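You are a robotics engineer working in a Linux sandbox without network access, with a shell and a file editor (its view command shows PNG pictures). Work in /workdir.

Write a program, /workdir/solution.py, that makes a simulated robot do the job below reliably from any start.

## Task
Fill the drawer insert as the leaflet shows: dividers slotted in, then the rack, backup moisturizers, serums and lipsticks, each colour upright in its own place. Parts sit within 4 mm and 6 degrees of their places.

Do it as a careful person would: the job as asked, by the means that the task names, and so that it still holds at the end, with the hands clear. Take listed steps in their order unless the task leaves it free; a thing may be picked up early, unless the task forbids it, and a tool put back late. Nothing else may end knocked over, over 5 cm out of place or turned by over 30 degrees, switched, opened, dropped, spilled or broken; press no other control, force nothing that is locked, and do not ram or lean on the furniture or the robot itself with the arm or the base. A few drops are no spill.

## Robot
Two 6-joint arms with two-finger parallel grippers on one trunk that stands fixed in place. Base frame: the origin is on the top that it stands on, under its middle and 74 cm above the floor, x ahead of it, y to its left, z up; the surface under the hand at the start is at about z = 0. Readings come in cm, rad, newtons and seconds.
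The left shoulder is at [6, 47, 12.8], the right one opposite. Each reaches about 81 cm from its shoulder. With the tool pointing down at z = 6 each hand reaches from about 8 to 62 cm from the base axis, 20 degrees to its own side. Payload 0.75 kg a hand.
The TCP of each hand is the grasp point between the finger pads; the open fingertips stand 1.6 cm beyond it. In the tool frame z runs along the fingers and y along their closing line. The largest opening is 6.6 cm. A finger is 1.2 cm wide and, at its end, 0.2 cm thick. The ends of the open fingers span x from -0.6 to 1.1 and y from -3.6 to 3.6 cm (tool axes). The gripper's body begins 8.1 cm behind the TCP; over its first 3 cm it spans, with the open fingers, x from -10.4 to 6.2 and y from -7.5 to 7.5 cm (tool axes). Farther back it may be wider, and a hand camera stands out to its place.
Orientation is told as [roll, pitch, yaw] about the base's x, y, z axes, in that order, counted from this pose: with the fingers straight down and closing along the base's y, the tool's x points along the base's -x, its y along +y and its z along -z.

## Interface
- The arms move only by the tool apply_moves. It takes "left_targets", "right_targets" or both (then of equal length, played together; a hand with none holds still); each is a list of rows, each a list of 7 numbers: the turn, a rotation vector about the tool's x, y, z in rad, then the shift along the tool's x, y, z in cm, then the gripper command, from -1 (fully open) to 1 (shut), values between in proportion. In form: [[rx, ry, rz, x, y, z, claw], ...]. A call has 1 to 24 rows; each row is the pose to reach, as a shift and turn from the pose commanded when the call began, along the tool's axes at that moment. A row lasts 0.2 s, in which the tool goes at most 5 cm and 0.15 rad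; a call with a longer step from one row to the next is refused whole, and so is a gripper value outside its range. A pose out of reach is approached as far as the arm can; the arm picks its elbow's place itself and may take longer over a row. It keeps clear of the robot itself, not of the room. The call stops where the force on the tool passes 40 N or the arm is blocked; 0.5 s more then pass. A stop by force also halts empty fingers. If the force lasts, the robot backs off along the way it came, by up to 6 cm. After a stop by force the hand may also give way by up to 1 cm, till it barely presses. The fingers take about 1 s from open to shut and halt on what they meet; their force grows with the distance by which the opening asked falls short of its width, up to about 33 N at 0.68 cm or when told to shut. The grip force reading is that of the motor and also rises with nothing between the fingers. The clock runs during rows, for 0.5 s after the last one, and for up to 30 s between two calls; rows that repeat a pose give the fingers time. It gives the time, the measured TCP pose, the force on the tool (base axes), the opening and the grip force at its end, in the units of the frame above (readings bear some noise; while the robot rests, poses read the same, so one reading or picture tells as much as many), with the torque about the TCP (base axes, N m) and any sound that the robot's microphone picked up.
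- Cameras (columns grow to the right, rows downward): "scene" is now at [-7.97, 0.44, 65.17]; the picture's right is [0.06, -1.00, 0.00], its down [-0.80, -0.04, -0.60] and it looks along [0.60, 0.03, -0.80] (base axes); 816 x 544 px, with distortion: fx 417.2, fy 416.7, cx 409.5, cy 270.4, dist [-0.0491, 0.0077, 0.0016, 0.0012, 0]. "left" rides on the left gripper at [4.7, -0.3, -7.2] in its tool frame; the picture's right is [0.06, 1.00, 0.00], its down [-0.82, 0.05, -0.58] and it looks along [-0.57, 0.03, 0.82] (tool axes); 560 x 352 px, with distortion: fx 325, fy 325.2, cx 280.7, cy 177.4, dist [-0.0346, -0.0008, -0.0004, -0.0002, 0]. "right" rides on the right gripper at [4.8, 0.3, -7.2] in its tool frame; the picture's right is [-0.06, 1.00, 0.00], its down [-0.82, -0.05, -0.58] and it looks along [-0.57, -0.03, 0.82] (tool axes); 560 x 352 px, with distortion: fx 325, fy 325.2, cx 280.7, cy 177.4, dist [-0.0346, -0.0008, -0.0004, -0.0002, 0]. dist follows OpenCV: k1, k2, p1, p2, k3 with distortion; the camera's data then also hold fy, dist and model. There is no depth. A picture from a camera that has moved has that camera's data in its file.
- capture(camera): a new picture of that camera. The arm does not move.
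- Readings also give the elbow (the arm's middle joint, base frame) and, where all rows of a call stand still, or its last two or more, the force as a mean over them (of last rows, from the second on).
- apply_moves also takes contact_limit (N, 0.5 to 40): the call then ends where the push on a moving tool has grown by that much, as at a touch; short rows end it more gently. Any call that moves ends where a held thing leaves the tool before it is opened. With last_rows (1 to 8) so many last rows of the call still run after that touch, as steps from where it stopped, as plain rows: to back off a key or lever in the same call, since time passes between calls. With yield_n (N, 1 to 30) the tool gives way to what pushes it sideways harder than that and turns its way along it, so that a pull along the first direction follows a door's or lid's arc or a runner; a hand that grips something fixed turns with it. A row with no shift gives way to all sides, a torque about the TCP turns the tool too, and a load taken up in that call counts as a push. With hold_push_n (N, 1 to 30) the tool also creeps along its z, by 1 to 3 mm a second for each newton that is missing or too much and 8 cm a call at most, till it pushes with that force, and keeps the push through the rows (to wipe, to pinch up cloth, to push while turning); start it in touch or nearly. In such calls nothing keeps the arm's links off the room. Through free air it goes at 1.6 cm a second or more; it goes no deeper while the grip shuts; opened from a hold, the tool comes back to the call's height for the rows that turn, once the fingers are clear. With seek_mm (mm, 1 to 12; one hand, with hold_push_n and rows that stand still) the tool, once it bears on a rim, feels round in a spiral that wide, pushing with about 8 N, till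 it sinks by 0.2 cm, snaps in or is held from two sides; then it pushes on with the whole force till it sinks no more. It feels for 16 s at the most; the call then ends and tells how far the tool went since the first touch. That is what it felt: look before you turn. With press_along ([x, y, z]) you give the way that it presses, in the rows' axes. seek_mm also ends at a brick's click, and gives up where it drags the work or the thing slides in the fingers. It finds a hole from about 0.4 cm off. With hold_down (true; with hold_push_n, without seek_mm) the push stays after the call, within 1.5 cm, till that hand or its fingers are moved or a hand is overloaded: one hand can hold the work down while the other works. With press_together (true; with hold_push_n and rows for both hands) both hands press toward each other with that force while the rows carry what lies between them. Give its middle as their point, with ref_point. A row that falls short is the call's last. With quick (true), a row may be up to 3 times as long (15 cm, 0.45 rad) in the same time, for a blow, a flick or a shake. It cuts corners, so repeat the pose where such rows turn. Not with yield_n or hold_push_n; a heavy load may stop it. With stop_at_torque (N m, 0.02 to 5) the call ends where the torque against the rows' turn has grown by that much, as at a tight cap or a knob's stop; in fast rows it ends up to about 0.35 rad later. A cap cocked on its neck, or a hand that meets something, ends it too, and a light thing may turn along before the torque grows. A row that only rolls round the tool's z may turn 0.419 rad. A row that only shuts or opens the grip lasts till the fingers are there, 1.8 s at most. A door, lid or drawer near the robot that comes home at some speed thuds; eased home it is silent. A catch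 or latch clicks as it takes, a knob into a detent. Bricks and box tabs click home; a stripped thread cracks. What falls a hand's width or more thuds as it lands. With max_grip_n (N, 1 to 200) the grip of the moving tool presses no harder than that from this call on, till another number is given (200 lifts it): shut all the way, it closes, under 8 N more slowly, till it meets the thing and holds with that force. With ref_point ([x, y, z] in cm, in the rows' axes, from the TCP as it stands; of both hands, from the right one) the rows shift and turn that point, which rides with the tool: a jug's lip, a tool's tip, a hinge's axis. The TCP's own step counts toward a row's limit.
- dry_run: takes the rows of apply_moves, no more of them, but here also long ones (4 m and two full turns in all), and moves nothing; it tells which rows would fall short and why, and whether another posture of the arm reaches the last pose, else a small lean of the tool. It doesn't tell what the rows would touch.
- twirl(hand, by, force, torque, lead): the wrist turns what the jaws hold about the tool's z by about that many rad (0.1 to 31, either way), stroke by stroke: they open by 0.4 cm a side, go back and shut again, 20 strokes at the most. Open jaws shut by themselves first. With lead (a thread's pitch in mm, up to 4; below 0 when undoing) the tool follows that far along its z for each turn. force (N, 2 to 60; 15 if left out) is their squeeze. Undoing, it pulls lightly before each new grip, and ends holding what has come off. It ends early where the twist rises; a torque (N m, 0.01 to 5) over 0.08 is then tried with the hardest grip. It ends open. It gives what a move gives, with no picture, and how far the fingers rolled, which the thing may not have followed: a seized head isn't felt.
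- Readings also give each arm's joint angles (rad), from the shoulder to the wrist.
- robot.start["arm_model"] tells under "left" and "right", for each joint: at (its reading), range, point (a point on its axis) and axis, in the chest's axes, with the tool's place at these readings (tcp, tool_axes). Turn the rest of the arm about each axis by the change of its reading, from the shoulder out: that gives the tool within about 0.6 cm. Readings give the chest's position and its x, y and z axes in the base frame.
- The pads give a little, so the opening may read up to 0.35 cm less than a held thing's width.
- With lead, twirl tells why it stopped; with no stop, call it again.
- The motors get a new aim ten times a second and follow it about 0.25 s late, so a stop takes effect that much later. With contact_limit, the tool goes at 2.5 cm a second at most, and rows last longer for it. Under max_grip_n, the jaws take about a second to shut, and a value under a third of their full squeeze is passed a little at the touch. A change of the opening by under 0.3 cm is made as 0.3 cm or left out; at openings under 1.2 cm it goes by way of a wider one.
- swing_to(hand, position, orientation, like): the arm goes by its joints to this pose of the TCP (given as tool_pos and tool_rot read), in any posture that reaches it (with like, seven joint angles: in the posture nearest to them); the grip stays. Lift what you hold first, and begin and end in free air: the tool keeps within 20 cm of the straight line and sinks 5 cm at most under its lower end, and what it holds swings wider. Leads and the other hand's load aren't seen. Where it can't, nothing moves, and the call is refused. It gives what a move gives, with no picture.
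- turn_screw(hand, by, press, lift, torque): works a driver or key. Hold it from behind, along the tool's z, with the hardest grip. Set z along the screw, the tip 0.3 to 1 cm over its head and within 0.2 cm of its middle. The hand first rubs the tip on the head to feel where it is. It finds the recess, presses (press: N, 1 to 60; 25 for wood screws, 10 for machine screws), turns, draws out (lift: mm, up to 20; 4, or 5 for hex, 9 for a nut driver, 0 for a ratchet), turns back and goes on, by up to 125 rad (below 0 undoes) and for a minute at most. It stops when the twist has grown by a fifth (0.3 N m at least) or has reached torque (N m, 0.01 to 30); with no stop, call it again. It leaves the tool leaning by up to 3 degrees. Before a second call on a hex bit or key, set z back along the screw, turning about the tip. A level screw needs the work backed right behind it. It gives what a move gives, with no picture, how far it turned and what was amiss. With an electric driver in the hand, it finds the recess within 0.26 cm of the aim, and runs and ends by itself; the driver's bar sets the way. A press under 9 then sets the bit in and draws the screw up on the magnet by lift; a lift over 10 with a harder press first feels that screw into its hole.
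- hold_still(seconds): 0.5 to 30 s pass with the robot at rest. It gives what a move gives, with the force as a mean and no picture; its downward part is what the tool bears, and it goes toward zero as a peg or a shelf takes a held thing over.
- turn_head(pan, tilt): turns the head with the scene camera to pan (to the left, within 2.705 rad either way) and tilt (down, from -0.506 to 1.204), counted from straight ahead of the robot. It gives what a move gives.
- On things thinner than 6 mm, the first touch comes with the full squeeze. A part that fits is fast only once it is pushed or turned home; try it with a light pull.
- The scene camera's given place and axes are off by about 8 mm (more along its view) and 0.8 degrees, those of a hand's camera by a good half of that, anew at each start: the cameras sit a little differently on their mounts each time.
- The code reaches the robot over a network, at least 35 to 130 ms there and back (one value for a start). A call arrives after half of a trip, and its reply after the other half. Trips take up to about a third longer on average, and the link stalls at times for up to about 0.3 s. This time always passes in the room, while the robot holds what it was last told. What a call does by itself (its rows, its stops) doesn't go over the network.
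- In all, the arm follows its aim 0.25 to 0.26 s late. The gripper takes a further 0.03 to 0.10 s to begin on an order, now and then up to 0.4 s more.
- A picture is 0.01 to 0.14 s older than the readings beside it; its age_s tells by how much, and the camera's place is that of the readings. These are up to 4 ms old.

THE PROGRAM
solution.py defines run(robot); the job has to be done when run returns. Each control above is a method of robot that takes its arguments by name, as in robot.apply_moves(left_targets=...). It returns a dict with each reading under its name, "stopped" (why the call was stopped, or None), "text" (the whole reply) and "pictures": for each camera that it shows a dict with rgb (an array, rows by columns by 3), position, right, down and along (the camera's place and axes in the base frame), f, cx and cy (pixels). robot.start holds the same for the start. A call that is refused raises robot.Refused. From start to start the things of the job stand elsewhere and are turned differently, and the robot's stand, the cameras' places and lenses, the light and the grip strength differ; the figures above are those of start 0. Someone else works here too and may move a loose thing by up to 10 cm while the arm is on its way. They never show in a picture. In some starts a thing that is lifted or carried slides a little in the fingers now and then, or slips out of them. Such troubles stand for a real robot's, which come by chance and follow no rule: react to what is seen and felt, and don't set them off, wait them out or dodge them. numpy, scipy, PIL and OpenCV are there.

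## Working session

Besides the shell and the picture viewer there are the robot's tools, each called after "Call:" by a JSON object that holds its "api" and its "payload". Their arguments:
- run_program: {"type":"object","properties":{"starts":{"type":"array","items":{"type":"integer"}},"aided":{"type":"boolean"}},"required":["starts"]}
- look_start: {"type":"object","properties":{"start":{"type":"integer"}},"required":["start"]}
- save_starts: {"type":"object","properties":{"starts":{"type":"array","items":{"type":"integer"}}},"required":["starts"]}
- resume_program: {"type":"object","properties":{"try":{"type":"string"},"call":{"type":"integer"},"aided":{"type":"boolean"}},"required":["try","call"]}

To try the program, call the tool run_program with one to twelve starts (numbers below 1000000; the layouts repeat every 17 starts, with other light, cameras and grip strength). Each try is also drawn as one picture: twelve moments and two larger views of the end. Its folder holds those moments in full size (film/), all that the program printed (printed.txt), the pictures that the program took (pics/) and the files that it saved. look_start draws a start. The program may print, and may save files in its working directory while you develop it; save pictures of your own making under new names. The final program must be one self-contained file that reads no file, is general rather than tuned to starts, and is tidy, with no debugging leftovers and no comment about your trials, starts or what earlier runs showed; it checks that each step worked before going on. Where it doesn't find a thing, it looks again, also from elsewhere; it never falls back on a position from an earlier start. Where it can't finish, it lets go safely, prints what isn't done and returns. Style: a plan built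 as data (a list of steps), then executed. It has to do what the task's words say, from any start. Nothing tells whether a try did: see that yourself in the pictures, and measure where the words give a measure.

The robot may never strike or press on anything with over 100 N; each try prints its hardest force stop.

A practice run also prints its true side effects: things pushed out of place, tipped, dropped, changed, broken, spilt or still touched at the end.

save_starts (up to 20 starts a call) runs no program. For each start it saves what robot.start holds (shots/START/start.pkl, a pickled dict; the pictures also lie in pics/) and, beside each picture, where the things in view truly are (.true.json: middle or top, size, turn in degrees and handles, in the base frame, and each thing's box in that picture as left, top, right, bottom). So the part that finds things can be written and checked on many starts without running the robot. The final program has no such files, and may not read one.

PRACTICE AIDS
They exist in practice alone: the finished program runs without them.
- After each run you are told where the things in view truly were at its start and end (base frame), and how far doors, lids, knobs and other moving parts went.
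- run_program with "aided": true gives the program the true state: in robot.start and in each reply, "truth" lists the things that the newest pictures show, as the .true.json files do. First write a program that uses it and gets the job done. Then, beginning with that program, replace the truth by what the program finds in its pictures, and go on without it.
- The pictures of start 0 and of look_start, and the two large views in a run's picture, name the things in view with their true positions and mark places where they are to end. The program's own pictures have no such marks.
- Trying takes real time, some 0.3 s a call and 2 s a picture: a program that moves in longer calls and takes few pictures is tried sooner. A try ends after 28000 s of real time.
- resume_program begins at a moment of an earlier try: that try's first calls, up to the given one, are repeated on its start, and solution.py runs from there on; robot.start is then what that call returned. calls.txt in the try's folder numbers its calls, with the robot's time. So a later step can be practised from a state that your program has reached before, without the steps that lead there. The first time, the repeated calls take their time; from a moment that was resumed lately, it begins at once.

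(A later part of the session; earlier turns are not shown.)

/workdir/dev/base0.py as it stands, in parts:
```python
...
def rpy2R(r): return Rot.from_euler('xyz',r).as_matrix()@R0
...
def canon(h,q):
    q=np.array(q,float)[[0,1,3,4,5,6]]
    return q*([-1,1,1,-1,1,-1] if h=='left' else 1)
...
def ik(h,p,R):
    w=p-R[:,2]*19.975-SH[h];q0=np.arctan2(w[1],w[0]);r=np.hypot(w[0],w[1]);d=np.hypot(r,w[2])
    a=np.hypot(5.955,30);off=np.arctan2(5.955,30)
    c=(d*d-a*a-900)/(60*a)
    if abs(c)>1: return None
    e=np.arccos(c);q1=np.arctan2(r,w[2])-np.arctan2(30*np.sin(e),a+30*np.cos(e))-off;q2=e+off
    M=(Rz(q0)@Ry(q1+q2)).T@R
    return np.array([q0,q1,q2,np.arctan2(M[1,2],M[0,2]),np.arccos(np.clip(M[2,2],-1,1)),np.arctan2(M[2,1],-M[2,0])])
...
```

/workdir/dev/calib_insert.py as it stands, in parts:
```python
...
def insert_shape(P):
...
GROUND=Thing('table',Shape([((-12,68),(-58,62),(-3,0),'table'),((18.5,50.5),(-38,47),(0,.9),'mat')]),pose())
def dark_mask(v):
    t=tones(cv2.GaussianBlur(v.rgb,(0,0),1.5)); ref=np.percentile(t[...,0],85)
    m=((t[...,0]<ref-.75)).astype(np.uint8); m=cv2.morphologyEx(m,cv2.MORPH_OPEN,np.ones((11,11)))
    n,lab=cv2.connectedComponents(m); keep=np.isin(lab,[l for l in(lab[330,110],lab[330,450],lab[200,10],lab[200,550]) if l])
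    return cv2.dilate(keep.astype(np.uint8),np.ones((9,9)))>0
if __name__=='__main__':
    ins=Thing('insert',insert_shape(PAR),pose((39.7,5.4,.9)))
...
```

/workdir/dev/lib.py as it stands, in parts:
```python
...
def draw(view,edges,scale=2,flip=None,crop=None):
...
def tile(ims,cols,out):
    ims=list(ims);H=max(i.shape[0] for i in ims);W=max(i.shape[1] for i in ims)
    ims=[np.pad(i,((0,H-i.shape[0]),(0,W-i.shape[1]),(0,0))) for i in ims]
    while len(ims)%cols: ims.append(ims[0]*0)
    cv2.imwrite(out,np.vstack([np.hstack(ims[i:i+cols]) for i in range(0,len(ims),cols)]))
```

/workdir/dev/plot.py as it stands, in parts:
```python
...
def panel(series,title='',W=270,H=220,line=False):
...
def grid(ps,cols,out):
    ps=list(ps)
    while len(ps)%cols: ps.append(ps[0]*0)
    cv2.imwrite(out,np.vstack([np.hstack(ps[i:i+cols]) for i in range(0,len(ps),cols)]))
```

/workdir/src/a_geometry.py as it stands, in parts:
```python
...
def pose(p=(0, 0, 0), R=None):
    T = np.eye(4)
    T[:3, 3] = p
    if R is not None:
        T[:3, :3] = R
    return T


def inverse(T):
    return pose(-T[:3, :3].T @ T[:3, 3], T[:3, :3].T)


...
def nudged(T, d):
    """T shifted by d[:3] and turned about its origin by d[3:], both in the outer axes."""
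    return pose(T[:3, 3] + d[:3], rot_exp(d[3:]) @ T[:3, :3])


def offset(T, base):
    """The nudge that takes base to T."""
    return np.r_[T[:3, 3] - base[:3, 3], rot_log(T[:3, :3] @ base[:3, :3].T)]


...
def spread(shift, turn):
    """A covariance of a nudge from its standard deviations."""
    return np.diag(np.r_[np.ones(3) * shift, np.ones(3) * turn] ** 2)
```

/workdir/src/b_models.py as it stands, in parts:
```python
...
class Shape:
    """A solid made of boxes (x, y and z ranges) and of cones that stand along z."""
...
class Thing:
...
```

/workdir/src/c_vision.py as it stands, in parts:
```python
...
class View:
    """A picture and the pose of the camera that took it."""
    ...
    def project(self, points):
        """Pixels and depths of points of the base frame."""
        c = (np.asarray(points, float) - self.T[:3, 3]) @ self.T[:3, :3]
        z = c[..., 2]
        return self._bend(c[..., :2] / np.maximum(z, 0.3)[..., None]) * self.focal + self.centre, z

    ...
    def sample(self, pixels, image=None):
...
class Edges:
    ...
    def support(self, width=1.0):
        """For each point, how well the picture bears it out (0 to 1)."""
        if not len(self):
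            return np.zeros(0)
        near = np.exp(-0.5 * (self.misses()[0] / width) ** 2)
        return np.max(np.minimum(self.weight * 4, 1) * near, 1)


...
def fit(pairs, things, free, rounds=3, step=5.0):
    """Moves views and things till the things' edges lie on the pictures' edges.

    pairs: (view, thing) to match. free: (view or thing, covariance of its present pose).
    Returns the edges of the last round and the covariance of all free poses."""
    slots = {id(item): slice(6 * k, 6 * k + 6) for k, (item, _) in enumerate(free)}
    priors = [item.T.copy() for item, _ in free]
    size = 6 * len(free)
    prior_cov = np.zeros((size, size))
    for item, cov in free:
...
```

View /workdir/v/a.png

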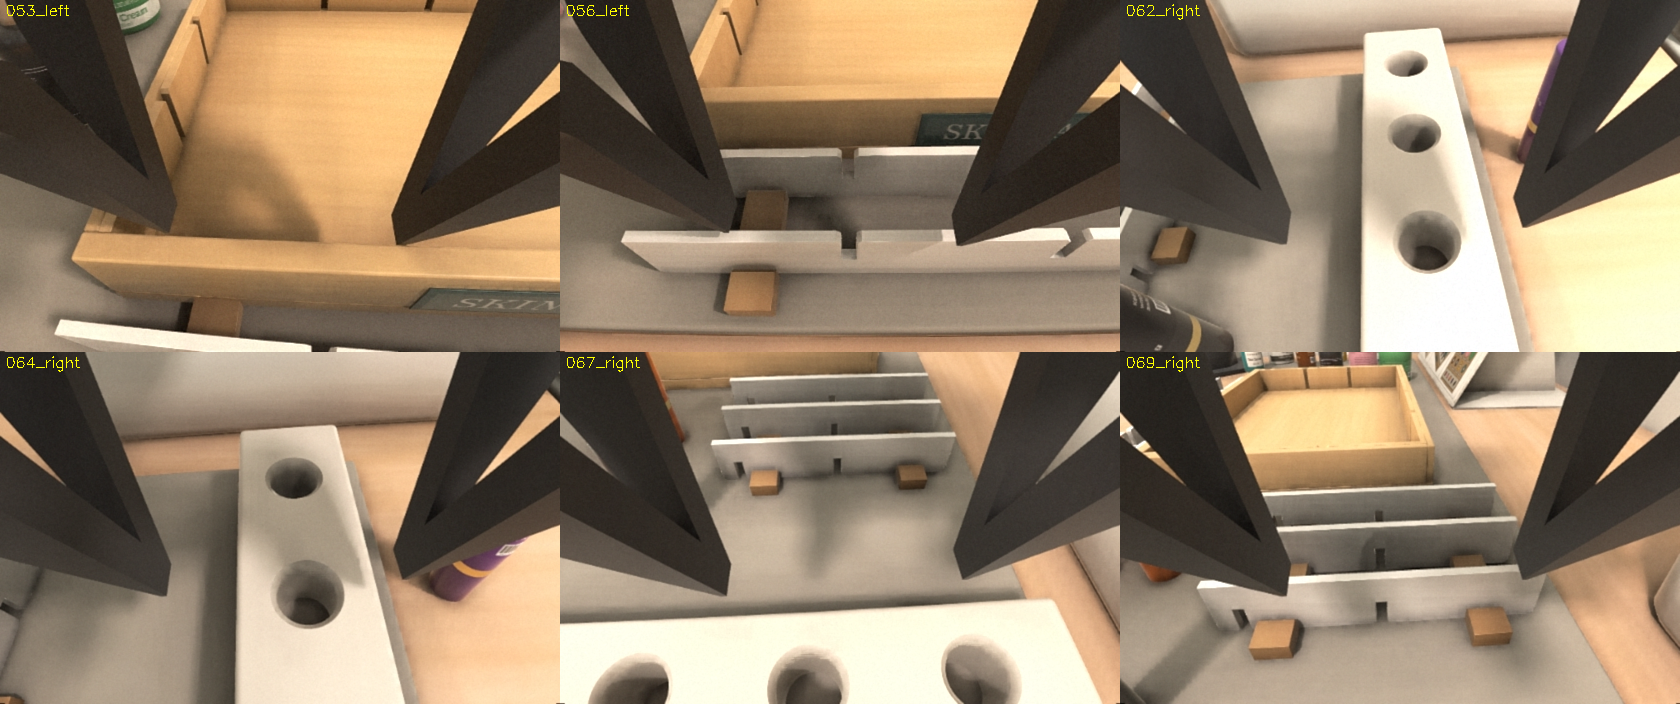

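```bash
cd /workdir
cat dev/t1.py; rm -f v/a.png; cat > dev/t4.py <<'E'
import pickle,numpy as np,sys
sys.path.insert(0,'dev');import base0 as B;from plot import *
ps=[]
for run in('005_start1','005_start3'):
    H=pickle.load(open(f'runs/{run}/hist.pkl','rb'))
    H=[h for h in H if h[3]]
    qc=np.array([B.ik(h[0],*h[1]) for h in H]);q=np.array([B.ik(h[0],np.array(h[2][h[0]+'_tool_pos']),B.rpy2R(h[2][h[0]+'_tool_rot'])) for h in H])
    print(q[0],(qc-q)[:8].round(4))
    n=np.arange(len(q))
    for j in range(6): ps.append(panel([(n,qc[:,j]-qc[0,j]),(n,q[:,j]-qc[0,j])],f'q{j}',W=560,H=230,line=True))
grid(ps,3,'v/a.png')
E
python3 dev/t4.py
```

```text
__name__='x'
exec(open('/workdir/dev/calib_insert.py').read());from plot import *
P={'X': 10.247,'Y':14.9, 'H': 3.568, 'xi': 9.382, 'xf': -9.029, 'yi': 13.795, 'floor': 0.779, 'g1': -3.292, 'g2': 2.672, 'gy': 7.087, 'gw': 0.27, 'gd': 0.599, 'lw': 4.819, 'l0': 0.755, 'l1': 2.808, 'ch': 0.12}
ins=Thing('insert',insert_shape(P),pose((39.7,5.4,.9)))
ps=[]
S=np.arange(-10,10.1,.5)
for s in(1,3,5):
 for cam in('left','right'):
  st=[]
  for e in [e for e in pickle.load(open(f'runs/004_start{s}/log.pkl','rb')) if e['name']=='insert' and e['cam']==cam][::4]:
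    v=View(e['cam'],e['pic']); v.hidden=dark_mask(v)
    ed=fit([(v,ins)],[GROUND,ins],[(v,spread(.7,.04))],rounds=3)[0][0]
    px=v.project(apply(ins.T,ed.points))[0]
    for p,a,sd,pt in zip(px,ed.across,ed.sides,ed.points):
        if set(sd)=={2,3} and pt[2]>3.4:
            pr=tones(v.sample(p+S[:,None]*a*(1 if sd[0]==2 else -1),v.rgb))
            g=np.abs(pr[2:,0]-pr[:-2,0]);k=np.argmax(g[14:25])+15-20
            st.append(np.roll(pr,-k,0))
  m=np.median(st,0)[5:-5];print(s,cam,len(st),m[0],m[-5])
  ps.append(panel([(S[5:-5],m[:,k]-m[0,k]) for k in range(3)],f'{s}{cam}',line=True))
grid(ps,6,'v/a.png')
[-0.75754027  0.27996261  1.44857434 -0.18949089  1.24649833  0.85997554] [[ 0.0034  0.0084 -0.0152 -0.0014  0.0056  0.0006]
 [ 0.0028  0.0047 -0.0086  0.0001  0.004   0.    ]
 [ 0.0028  0.0043 -0.0077  0.0001  0.0035  0.0002]
 [ 0.0025  0.0038 -0.0067  0.0001  0.0029 -0.0001]
 [ 0.0025  0.0034 -0.0057  0.0001  0.0024  0.0001]
 [ 0.0025  0.0033 -0.0061  0.0009  0.0035 -0.0003]
 [ 0.0024  0.0026 -0.005   0.0009  0.0031 -0.0003]
 [ 0.0022  0.0018 -0.0039  0.0009  0.0027 -0.0004]]
[-0.7538316   0.27799964  1.44658678 -0.18490413  1.25019712  0.85851646] [[-0.0003  0.0104 -0.0132 -0.006   0.0019  0.002 ]
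 [ 0.      0.0073 -0.0073 -0.0068 -0.0033  0.0012]
 [-0.0008  0.008  -0.0082 -0.005  -0.0018 -0.0002]
 [-0.0004  0.008  -0.008  -0.0058 -0.0013  0.0004]
 [-0.0001  0.0081 -0.0077 -0.0059 -0.0015  0.0008]
 [-0.0004  0.0072 -0.0058 -0.0059 -0.0027  0.0007]
 [-0.0006  0.0065 -0.0047 -0.0059 -0.003   0.0006]
 [-0.0009  0.0051 -0.0023 -0.0052 -0.0048  0.0003]]
```

View /workdir/v/a.png

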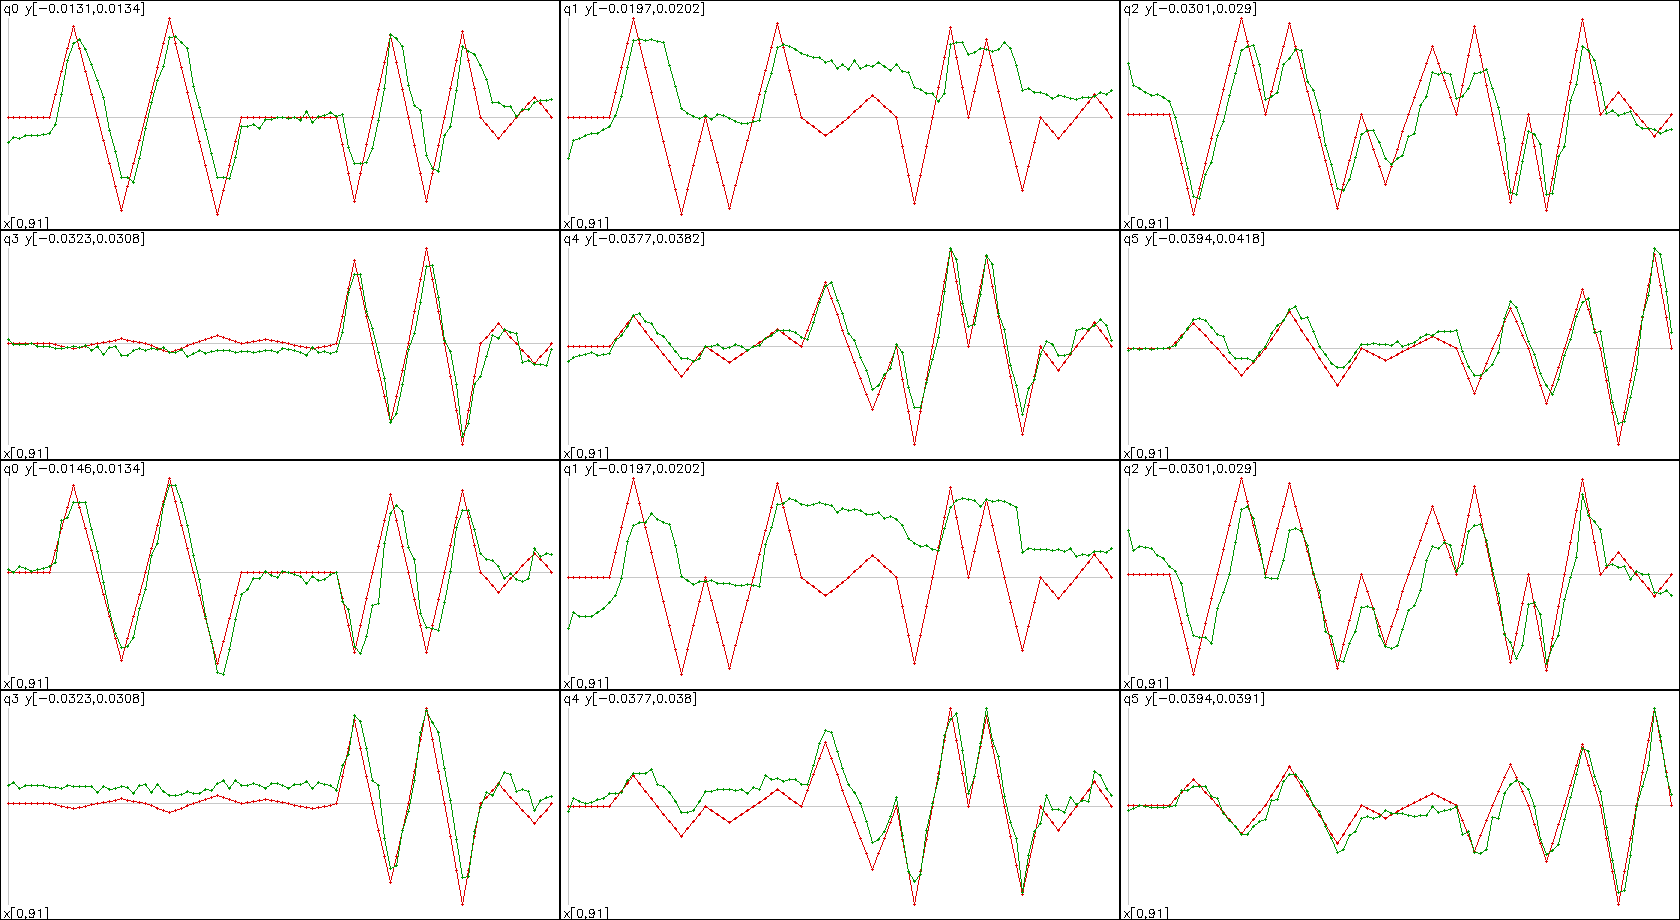

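```bash
cd /workdir; rm -f v/a.png; cat > dev/t5.py <<'E'
exec(open('/workdir/dev/lib.py').read());import base0 as B;from plot import *
out=pickle.load(open('dev/camposes.pkl','rb'))
ps=[]
for run in('005_start1','005_start3'):
    o=out[run];h='left'
    Tr=[pose(e['last'][h+'_tool_pos'],B.rpy2R(e['last'][h+'_tool_rot'])) for e in o]
    M=[inverse(a)@e['told'] for a,e in zip(Tr,o)];Mm=nudged(M[0],np.mean([offset(m,M[0]) for m in M],0))
    print('mount scatter',np.std([offset(m,M[0]) for m in M],0))
    Tt=[e['told']@inverse(Mm) for e in o];Tv=[e['T']@inverse(Mm) for e in o]
    qr,qt,qv=[np.array([B.ik(h,t[:3,3],t[:3,:3]) for t in T]) for T in(Tr,Tt,Tv)]
    qj=np.array([B.canon(h,e['last'][h+'_joint angles']) for e in o])
    n=np.arange(len(o))
    for j in range(6): ps.append(panel([(n,q[:,j]-qt[:,j]-np.median(q[:,j]-qt[:,j])) for q in(qr,qv,qj)],f'q{j} read,vis,joint - told',W=560,H=230,line=True))
    print('tcp vis-told std',np.std([offset(a,b) for a,b in zip(Tv,Tt)],0),'read-told',np.std([offset(a,b) for a,b in zip(Tr,Tt)],0))
grid(ps,3,'v/a.png')
E
python3 dev/t5.py
```

```text
mount scatter [0.017 0.016 0.023 0.001 0.001 0.001]
tcp vis-told std [0.192 0.187 0.187 0.008 0.004 0.006] read-told [0.017 0.018 0.022 0.001 0.001 0.001]
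mount scatter [0.017 0.018 0.019 0.001 0.001 0.001]
tcp vis-told std [0.422 0.19  0.402 0.016 0.007 0.014] read-told [0.017 0.016 0.019 0.001 0.001 0.001]
```

View /workdir/v/a.png

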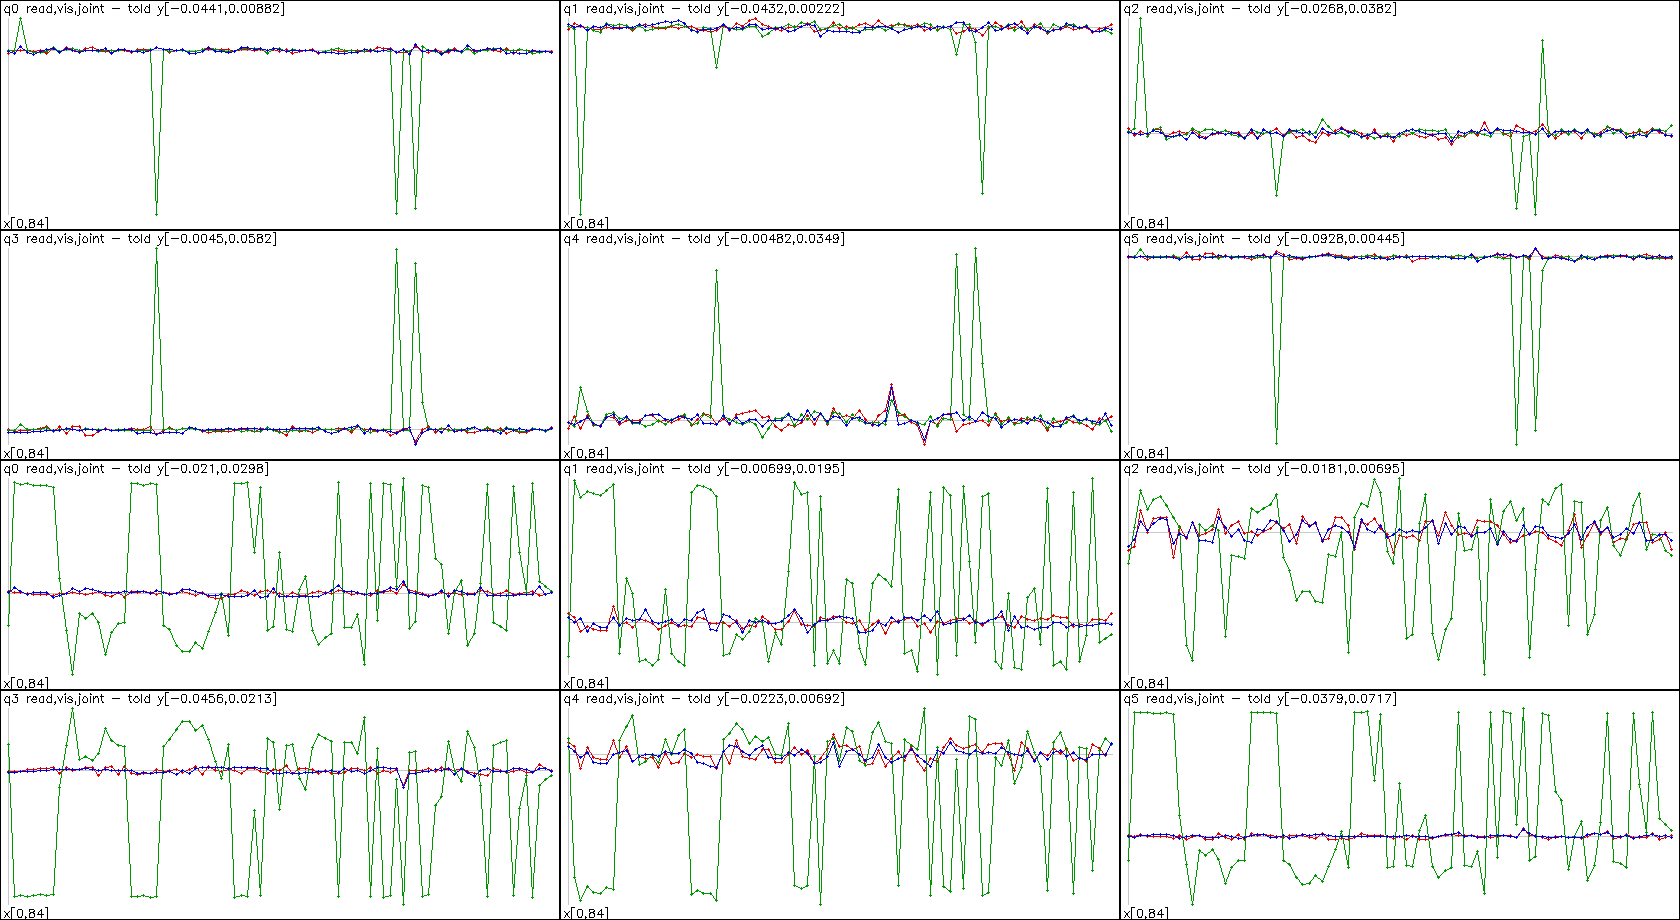

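```bash
cd /workdir; rm -f v/a.png; cat > dev/t6.py <<'E'
exec(open('/workdir/dev/lib.py').read())
GROUND=Thing('table',Shape([((-12,68),(-58,62),(-3,0),'table'),((18.5,50.5),(-38,47),(0,.9),'mat')]),pose())
src=open('dev/calib_insert.py').read();exec(src[src.index('def dark_mask'):src.index("if __name__")])
ins=Thing('insert',insert_shape(),pose((39.7,5.4,.9)))
L=[e for e in pickle.load(open('runs/005_start3/log.pkl','rb')) if e['name']=='step']
ims=[]
for i in(3,11):
    e=L[i];v=View(e['cam'],e['pic']); v.hidden=dark_mask(v)
    ed,cov=fit([(v,ins)],[GROUND,ins],[(v,spread(.5,.04))],rounds=4)
    print(offset(v.T,v.told),ed[0].support().mean());ims.append(draw(v,ed,1.5))
tile(ims,2,'v/a.png')
E
python3 dev/t6.py
```

```text
[-0.216  0.441  0.164 -0.078  0.071  0.068] 0.7158625351167357
[-1.419  0.108  1.236 -0.045  0.056  0.099] 0.6523441081837333
```

View /workdir/v/a.png

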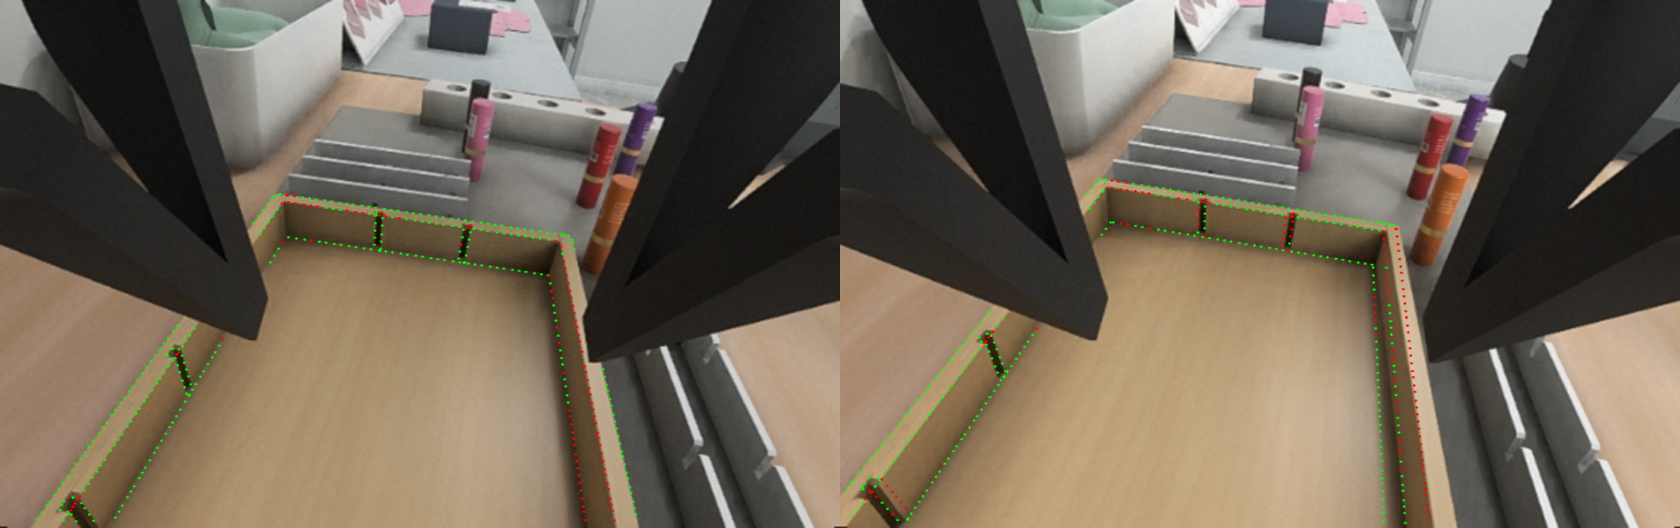

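```bash
cd /workdir; rm -f v/a.png v/b.png; cat > dev/t7.py <<'E'
exec(open('/workdir/dev/lib.py').read())
L=[e for e in pickle.load(open('runs/004_start1/log.pkl','rb')) if e['name']=='finger']
print([(e['cam'],e['last'][e['cam']+'_finger_gap']) for e in L])
ims=[np.ascontiguousarray((255*(np.asarray(e['pic']['rgb'])/255.)**.6).astype(np.uint8)[::-1,::-1,::-1]) for e in L[:4]]
tile([cv2.resize(i,None,fx=1.4,fy=1.4) for i in ims],2,'v/a.png')
L=[e for e in pickle.load(open('runs/005_start2/log.pkl','rb')) if e['name']=='grip' and e['cam']=='left']
ims=[np.ascontiguousarray((255*(np.asarray(e['pic']['rgb'])/255.)**.6).astype(np.uint8)[::-1,::-1,::-1]) for e in L]
tile([cv2.resize(i[:260,140:420],None,fx=1.5,fy=1.5,interpolation=cv2.INTER_CUBIC) for i in ims],4,'v/b.png')
E
python3 dev/t7.py
```

```text
[('left', 6.6), ('left', 4.3), ('left', 2.3), ('left', 0.6), ('left', 6.55), ('right', 6.6), ('right', 4.3), ('right', 2.3), ('right', 0.6), ('right', 6.6)]
```

View /workdir/v/a.png

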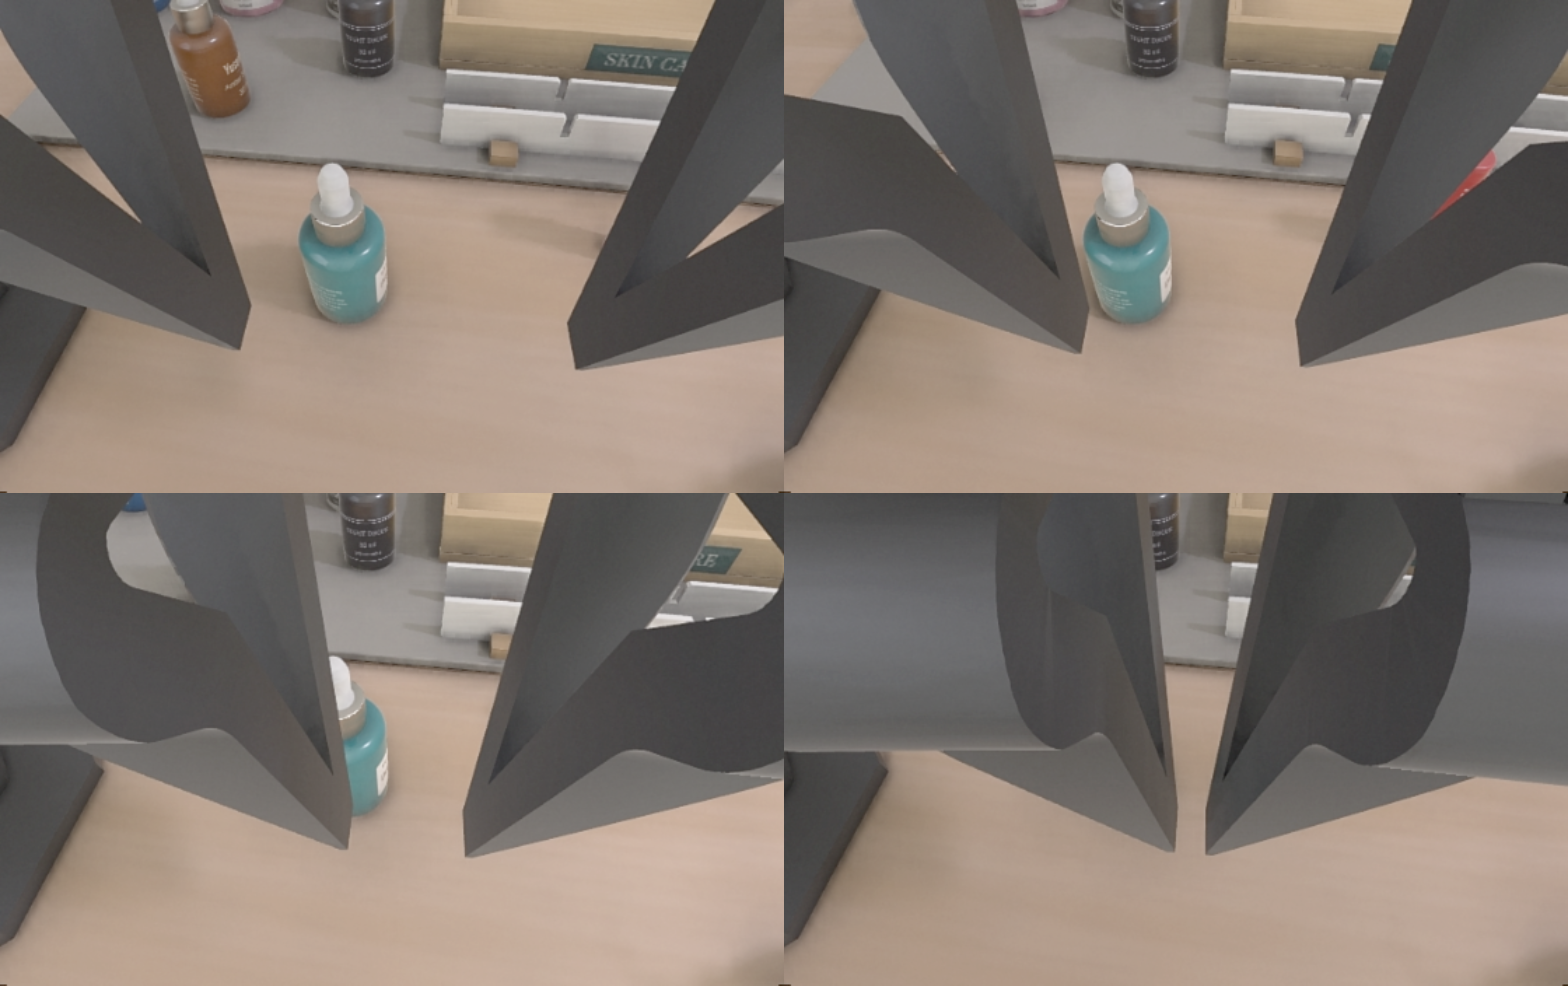

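View /workdir/v/b.png

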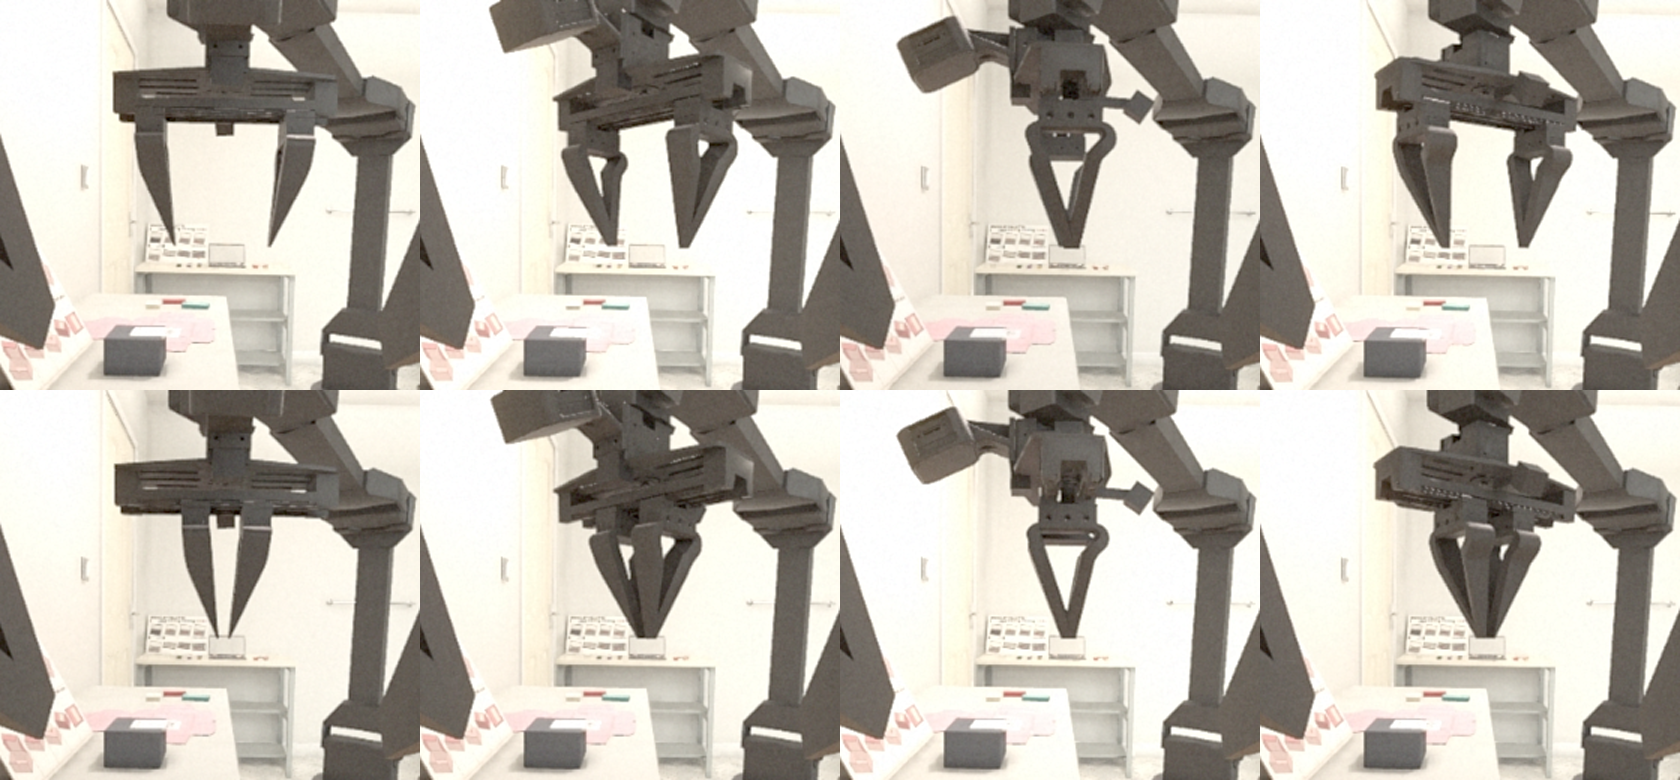

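```bash
cd /workdir; rm -f v/a.png; cat > dev/t8.py <<'E'
exec(open('/workdir/dev/lib.py').read())
ims=[]
for s in range(17):
    st=pickle.load(open(f'shots/{s}/start.pkl','rb'));v=View('scene',st['pictures']['scene'])
    yy,zz=np.meshgrid(np.linspace(62,-30,400),np.linspace(24,0,150))
    P=np.stack([53+zz*.35,yy,zz],-1)
    im=v.sample(v.project(P)[0],v.rgb)
    im=np.ascontiguousarray(np.clip(im,0,255).astype(np.uint8)[...,::-1]);cv2.putText(im,str(s),(3,14),0,.5,(0,255,255));ims.append(im)
tile(ims,4,'v/a.png')
E
python3 dev/t8.py
```

```text
(no output)
```

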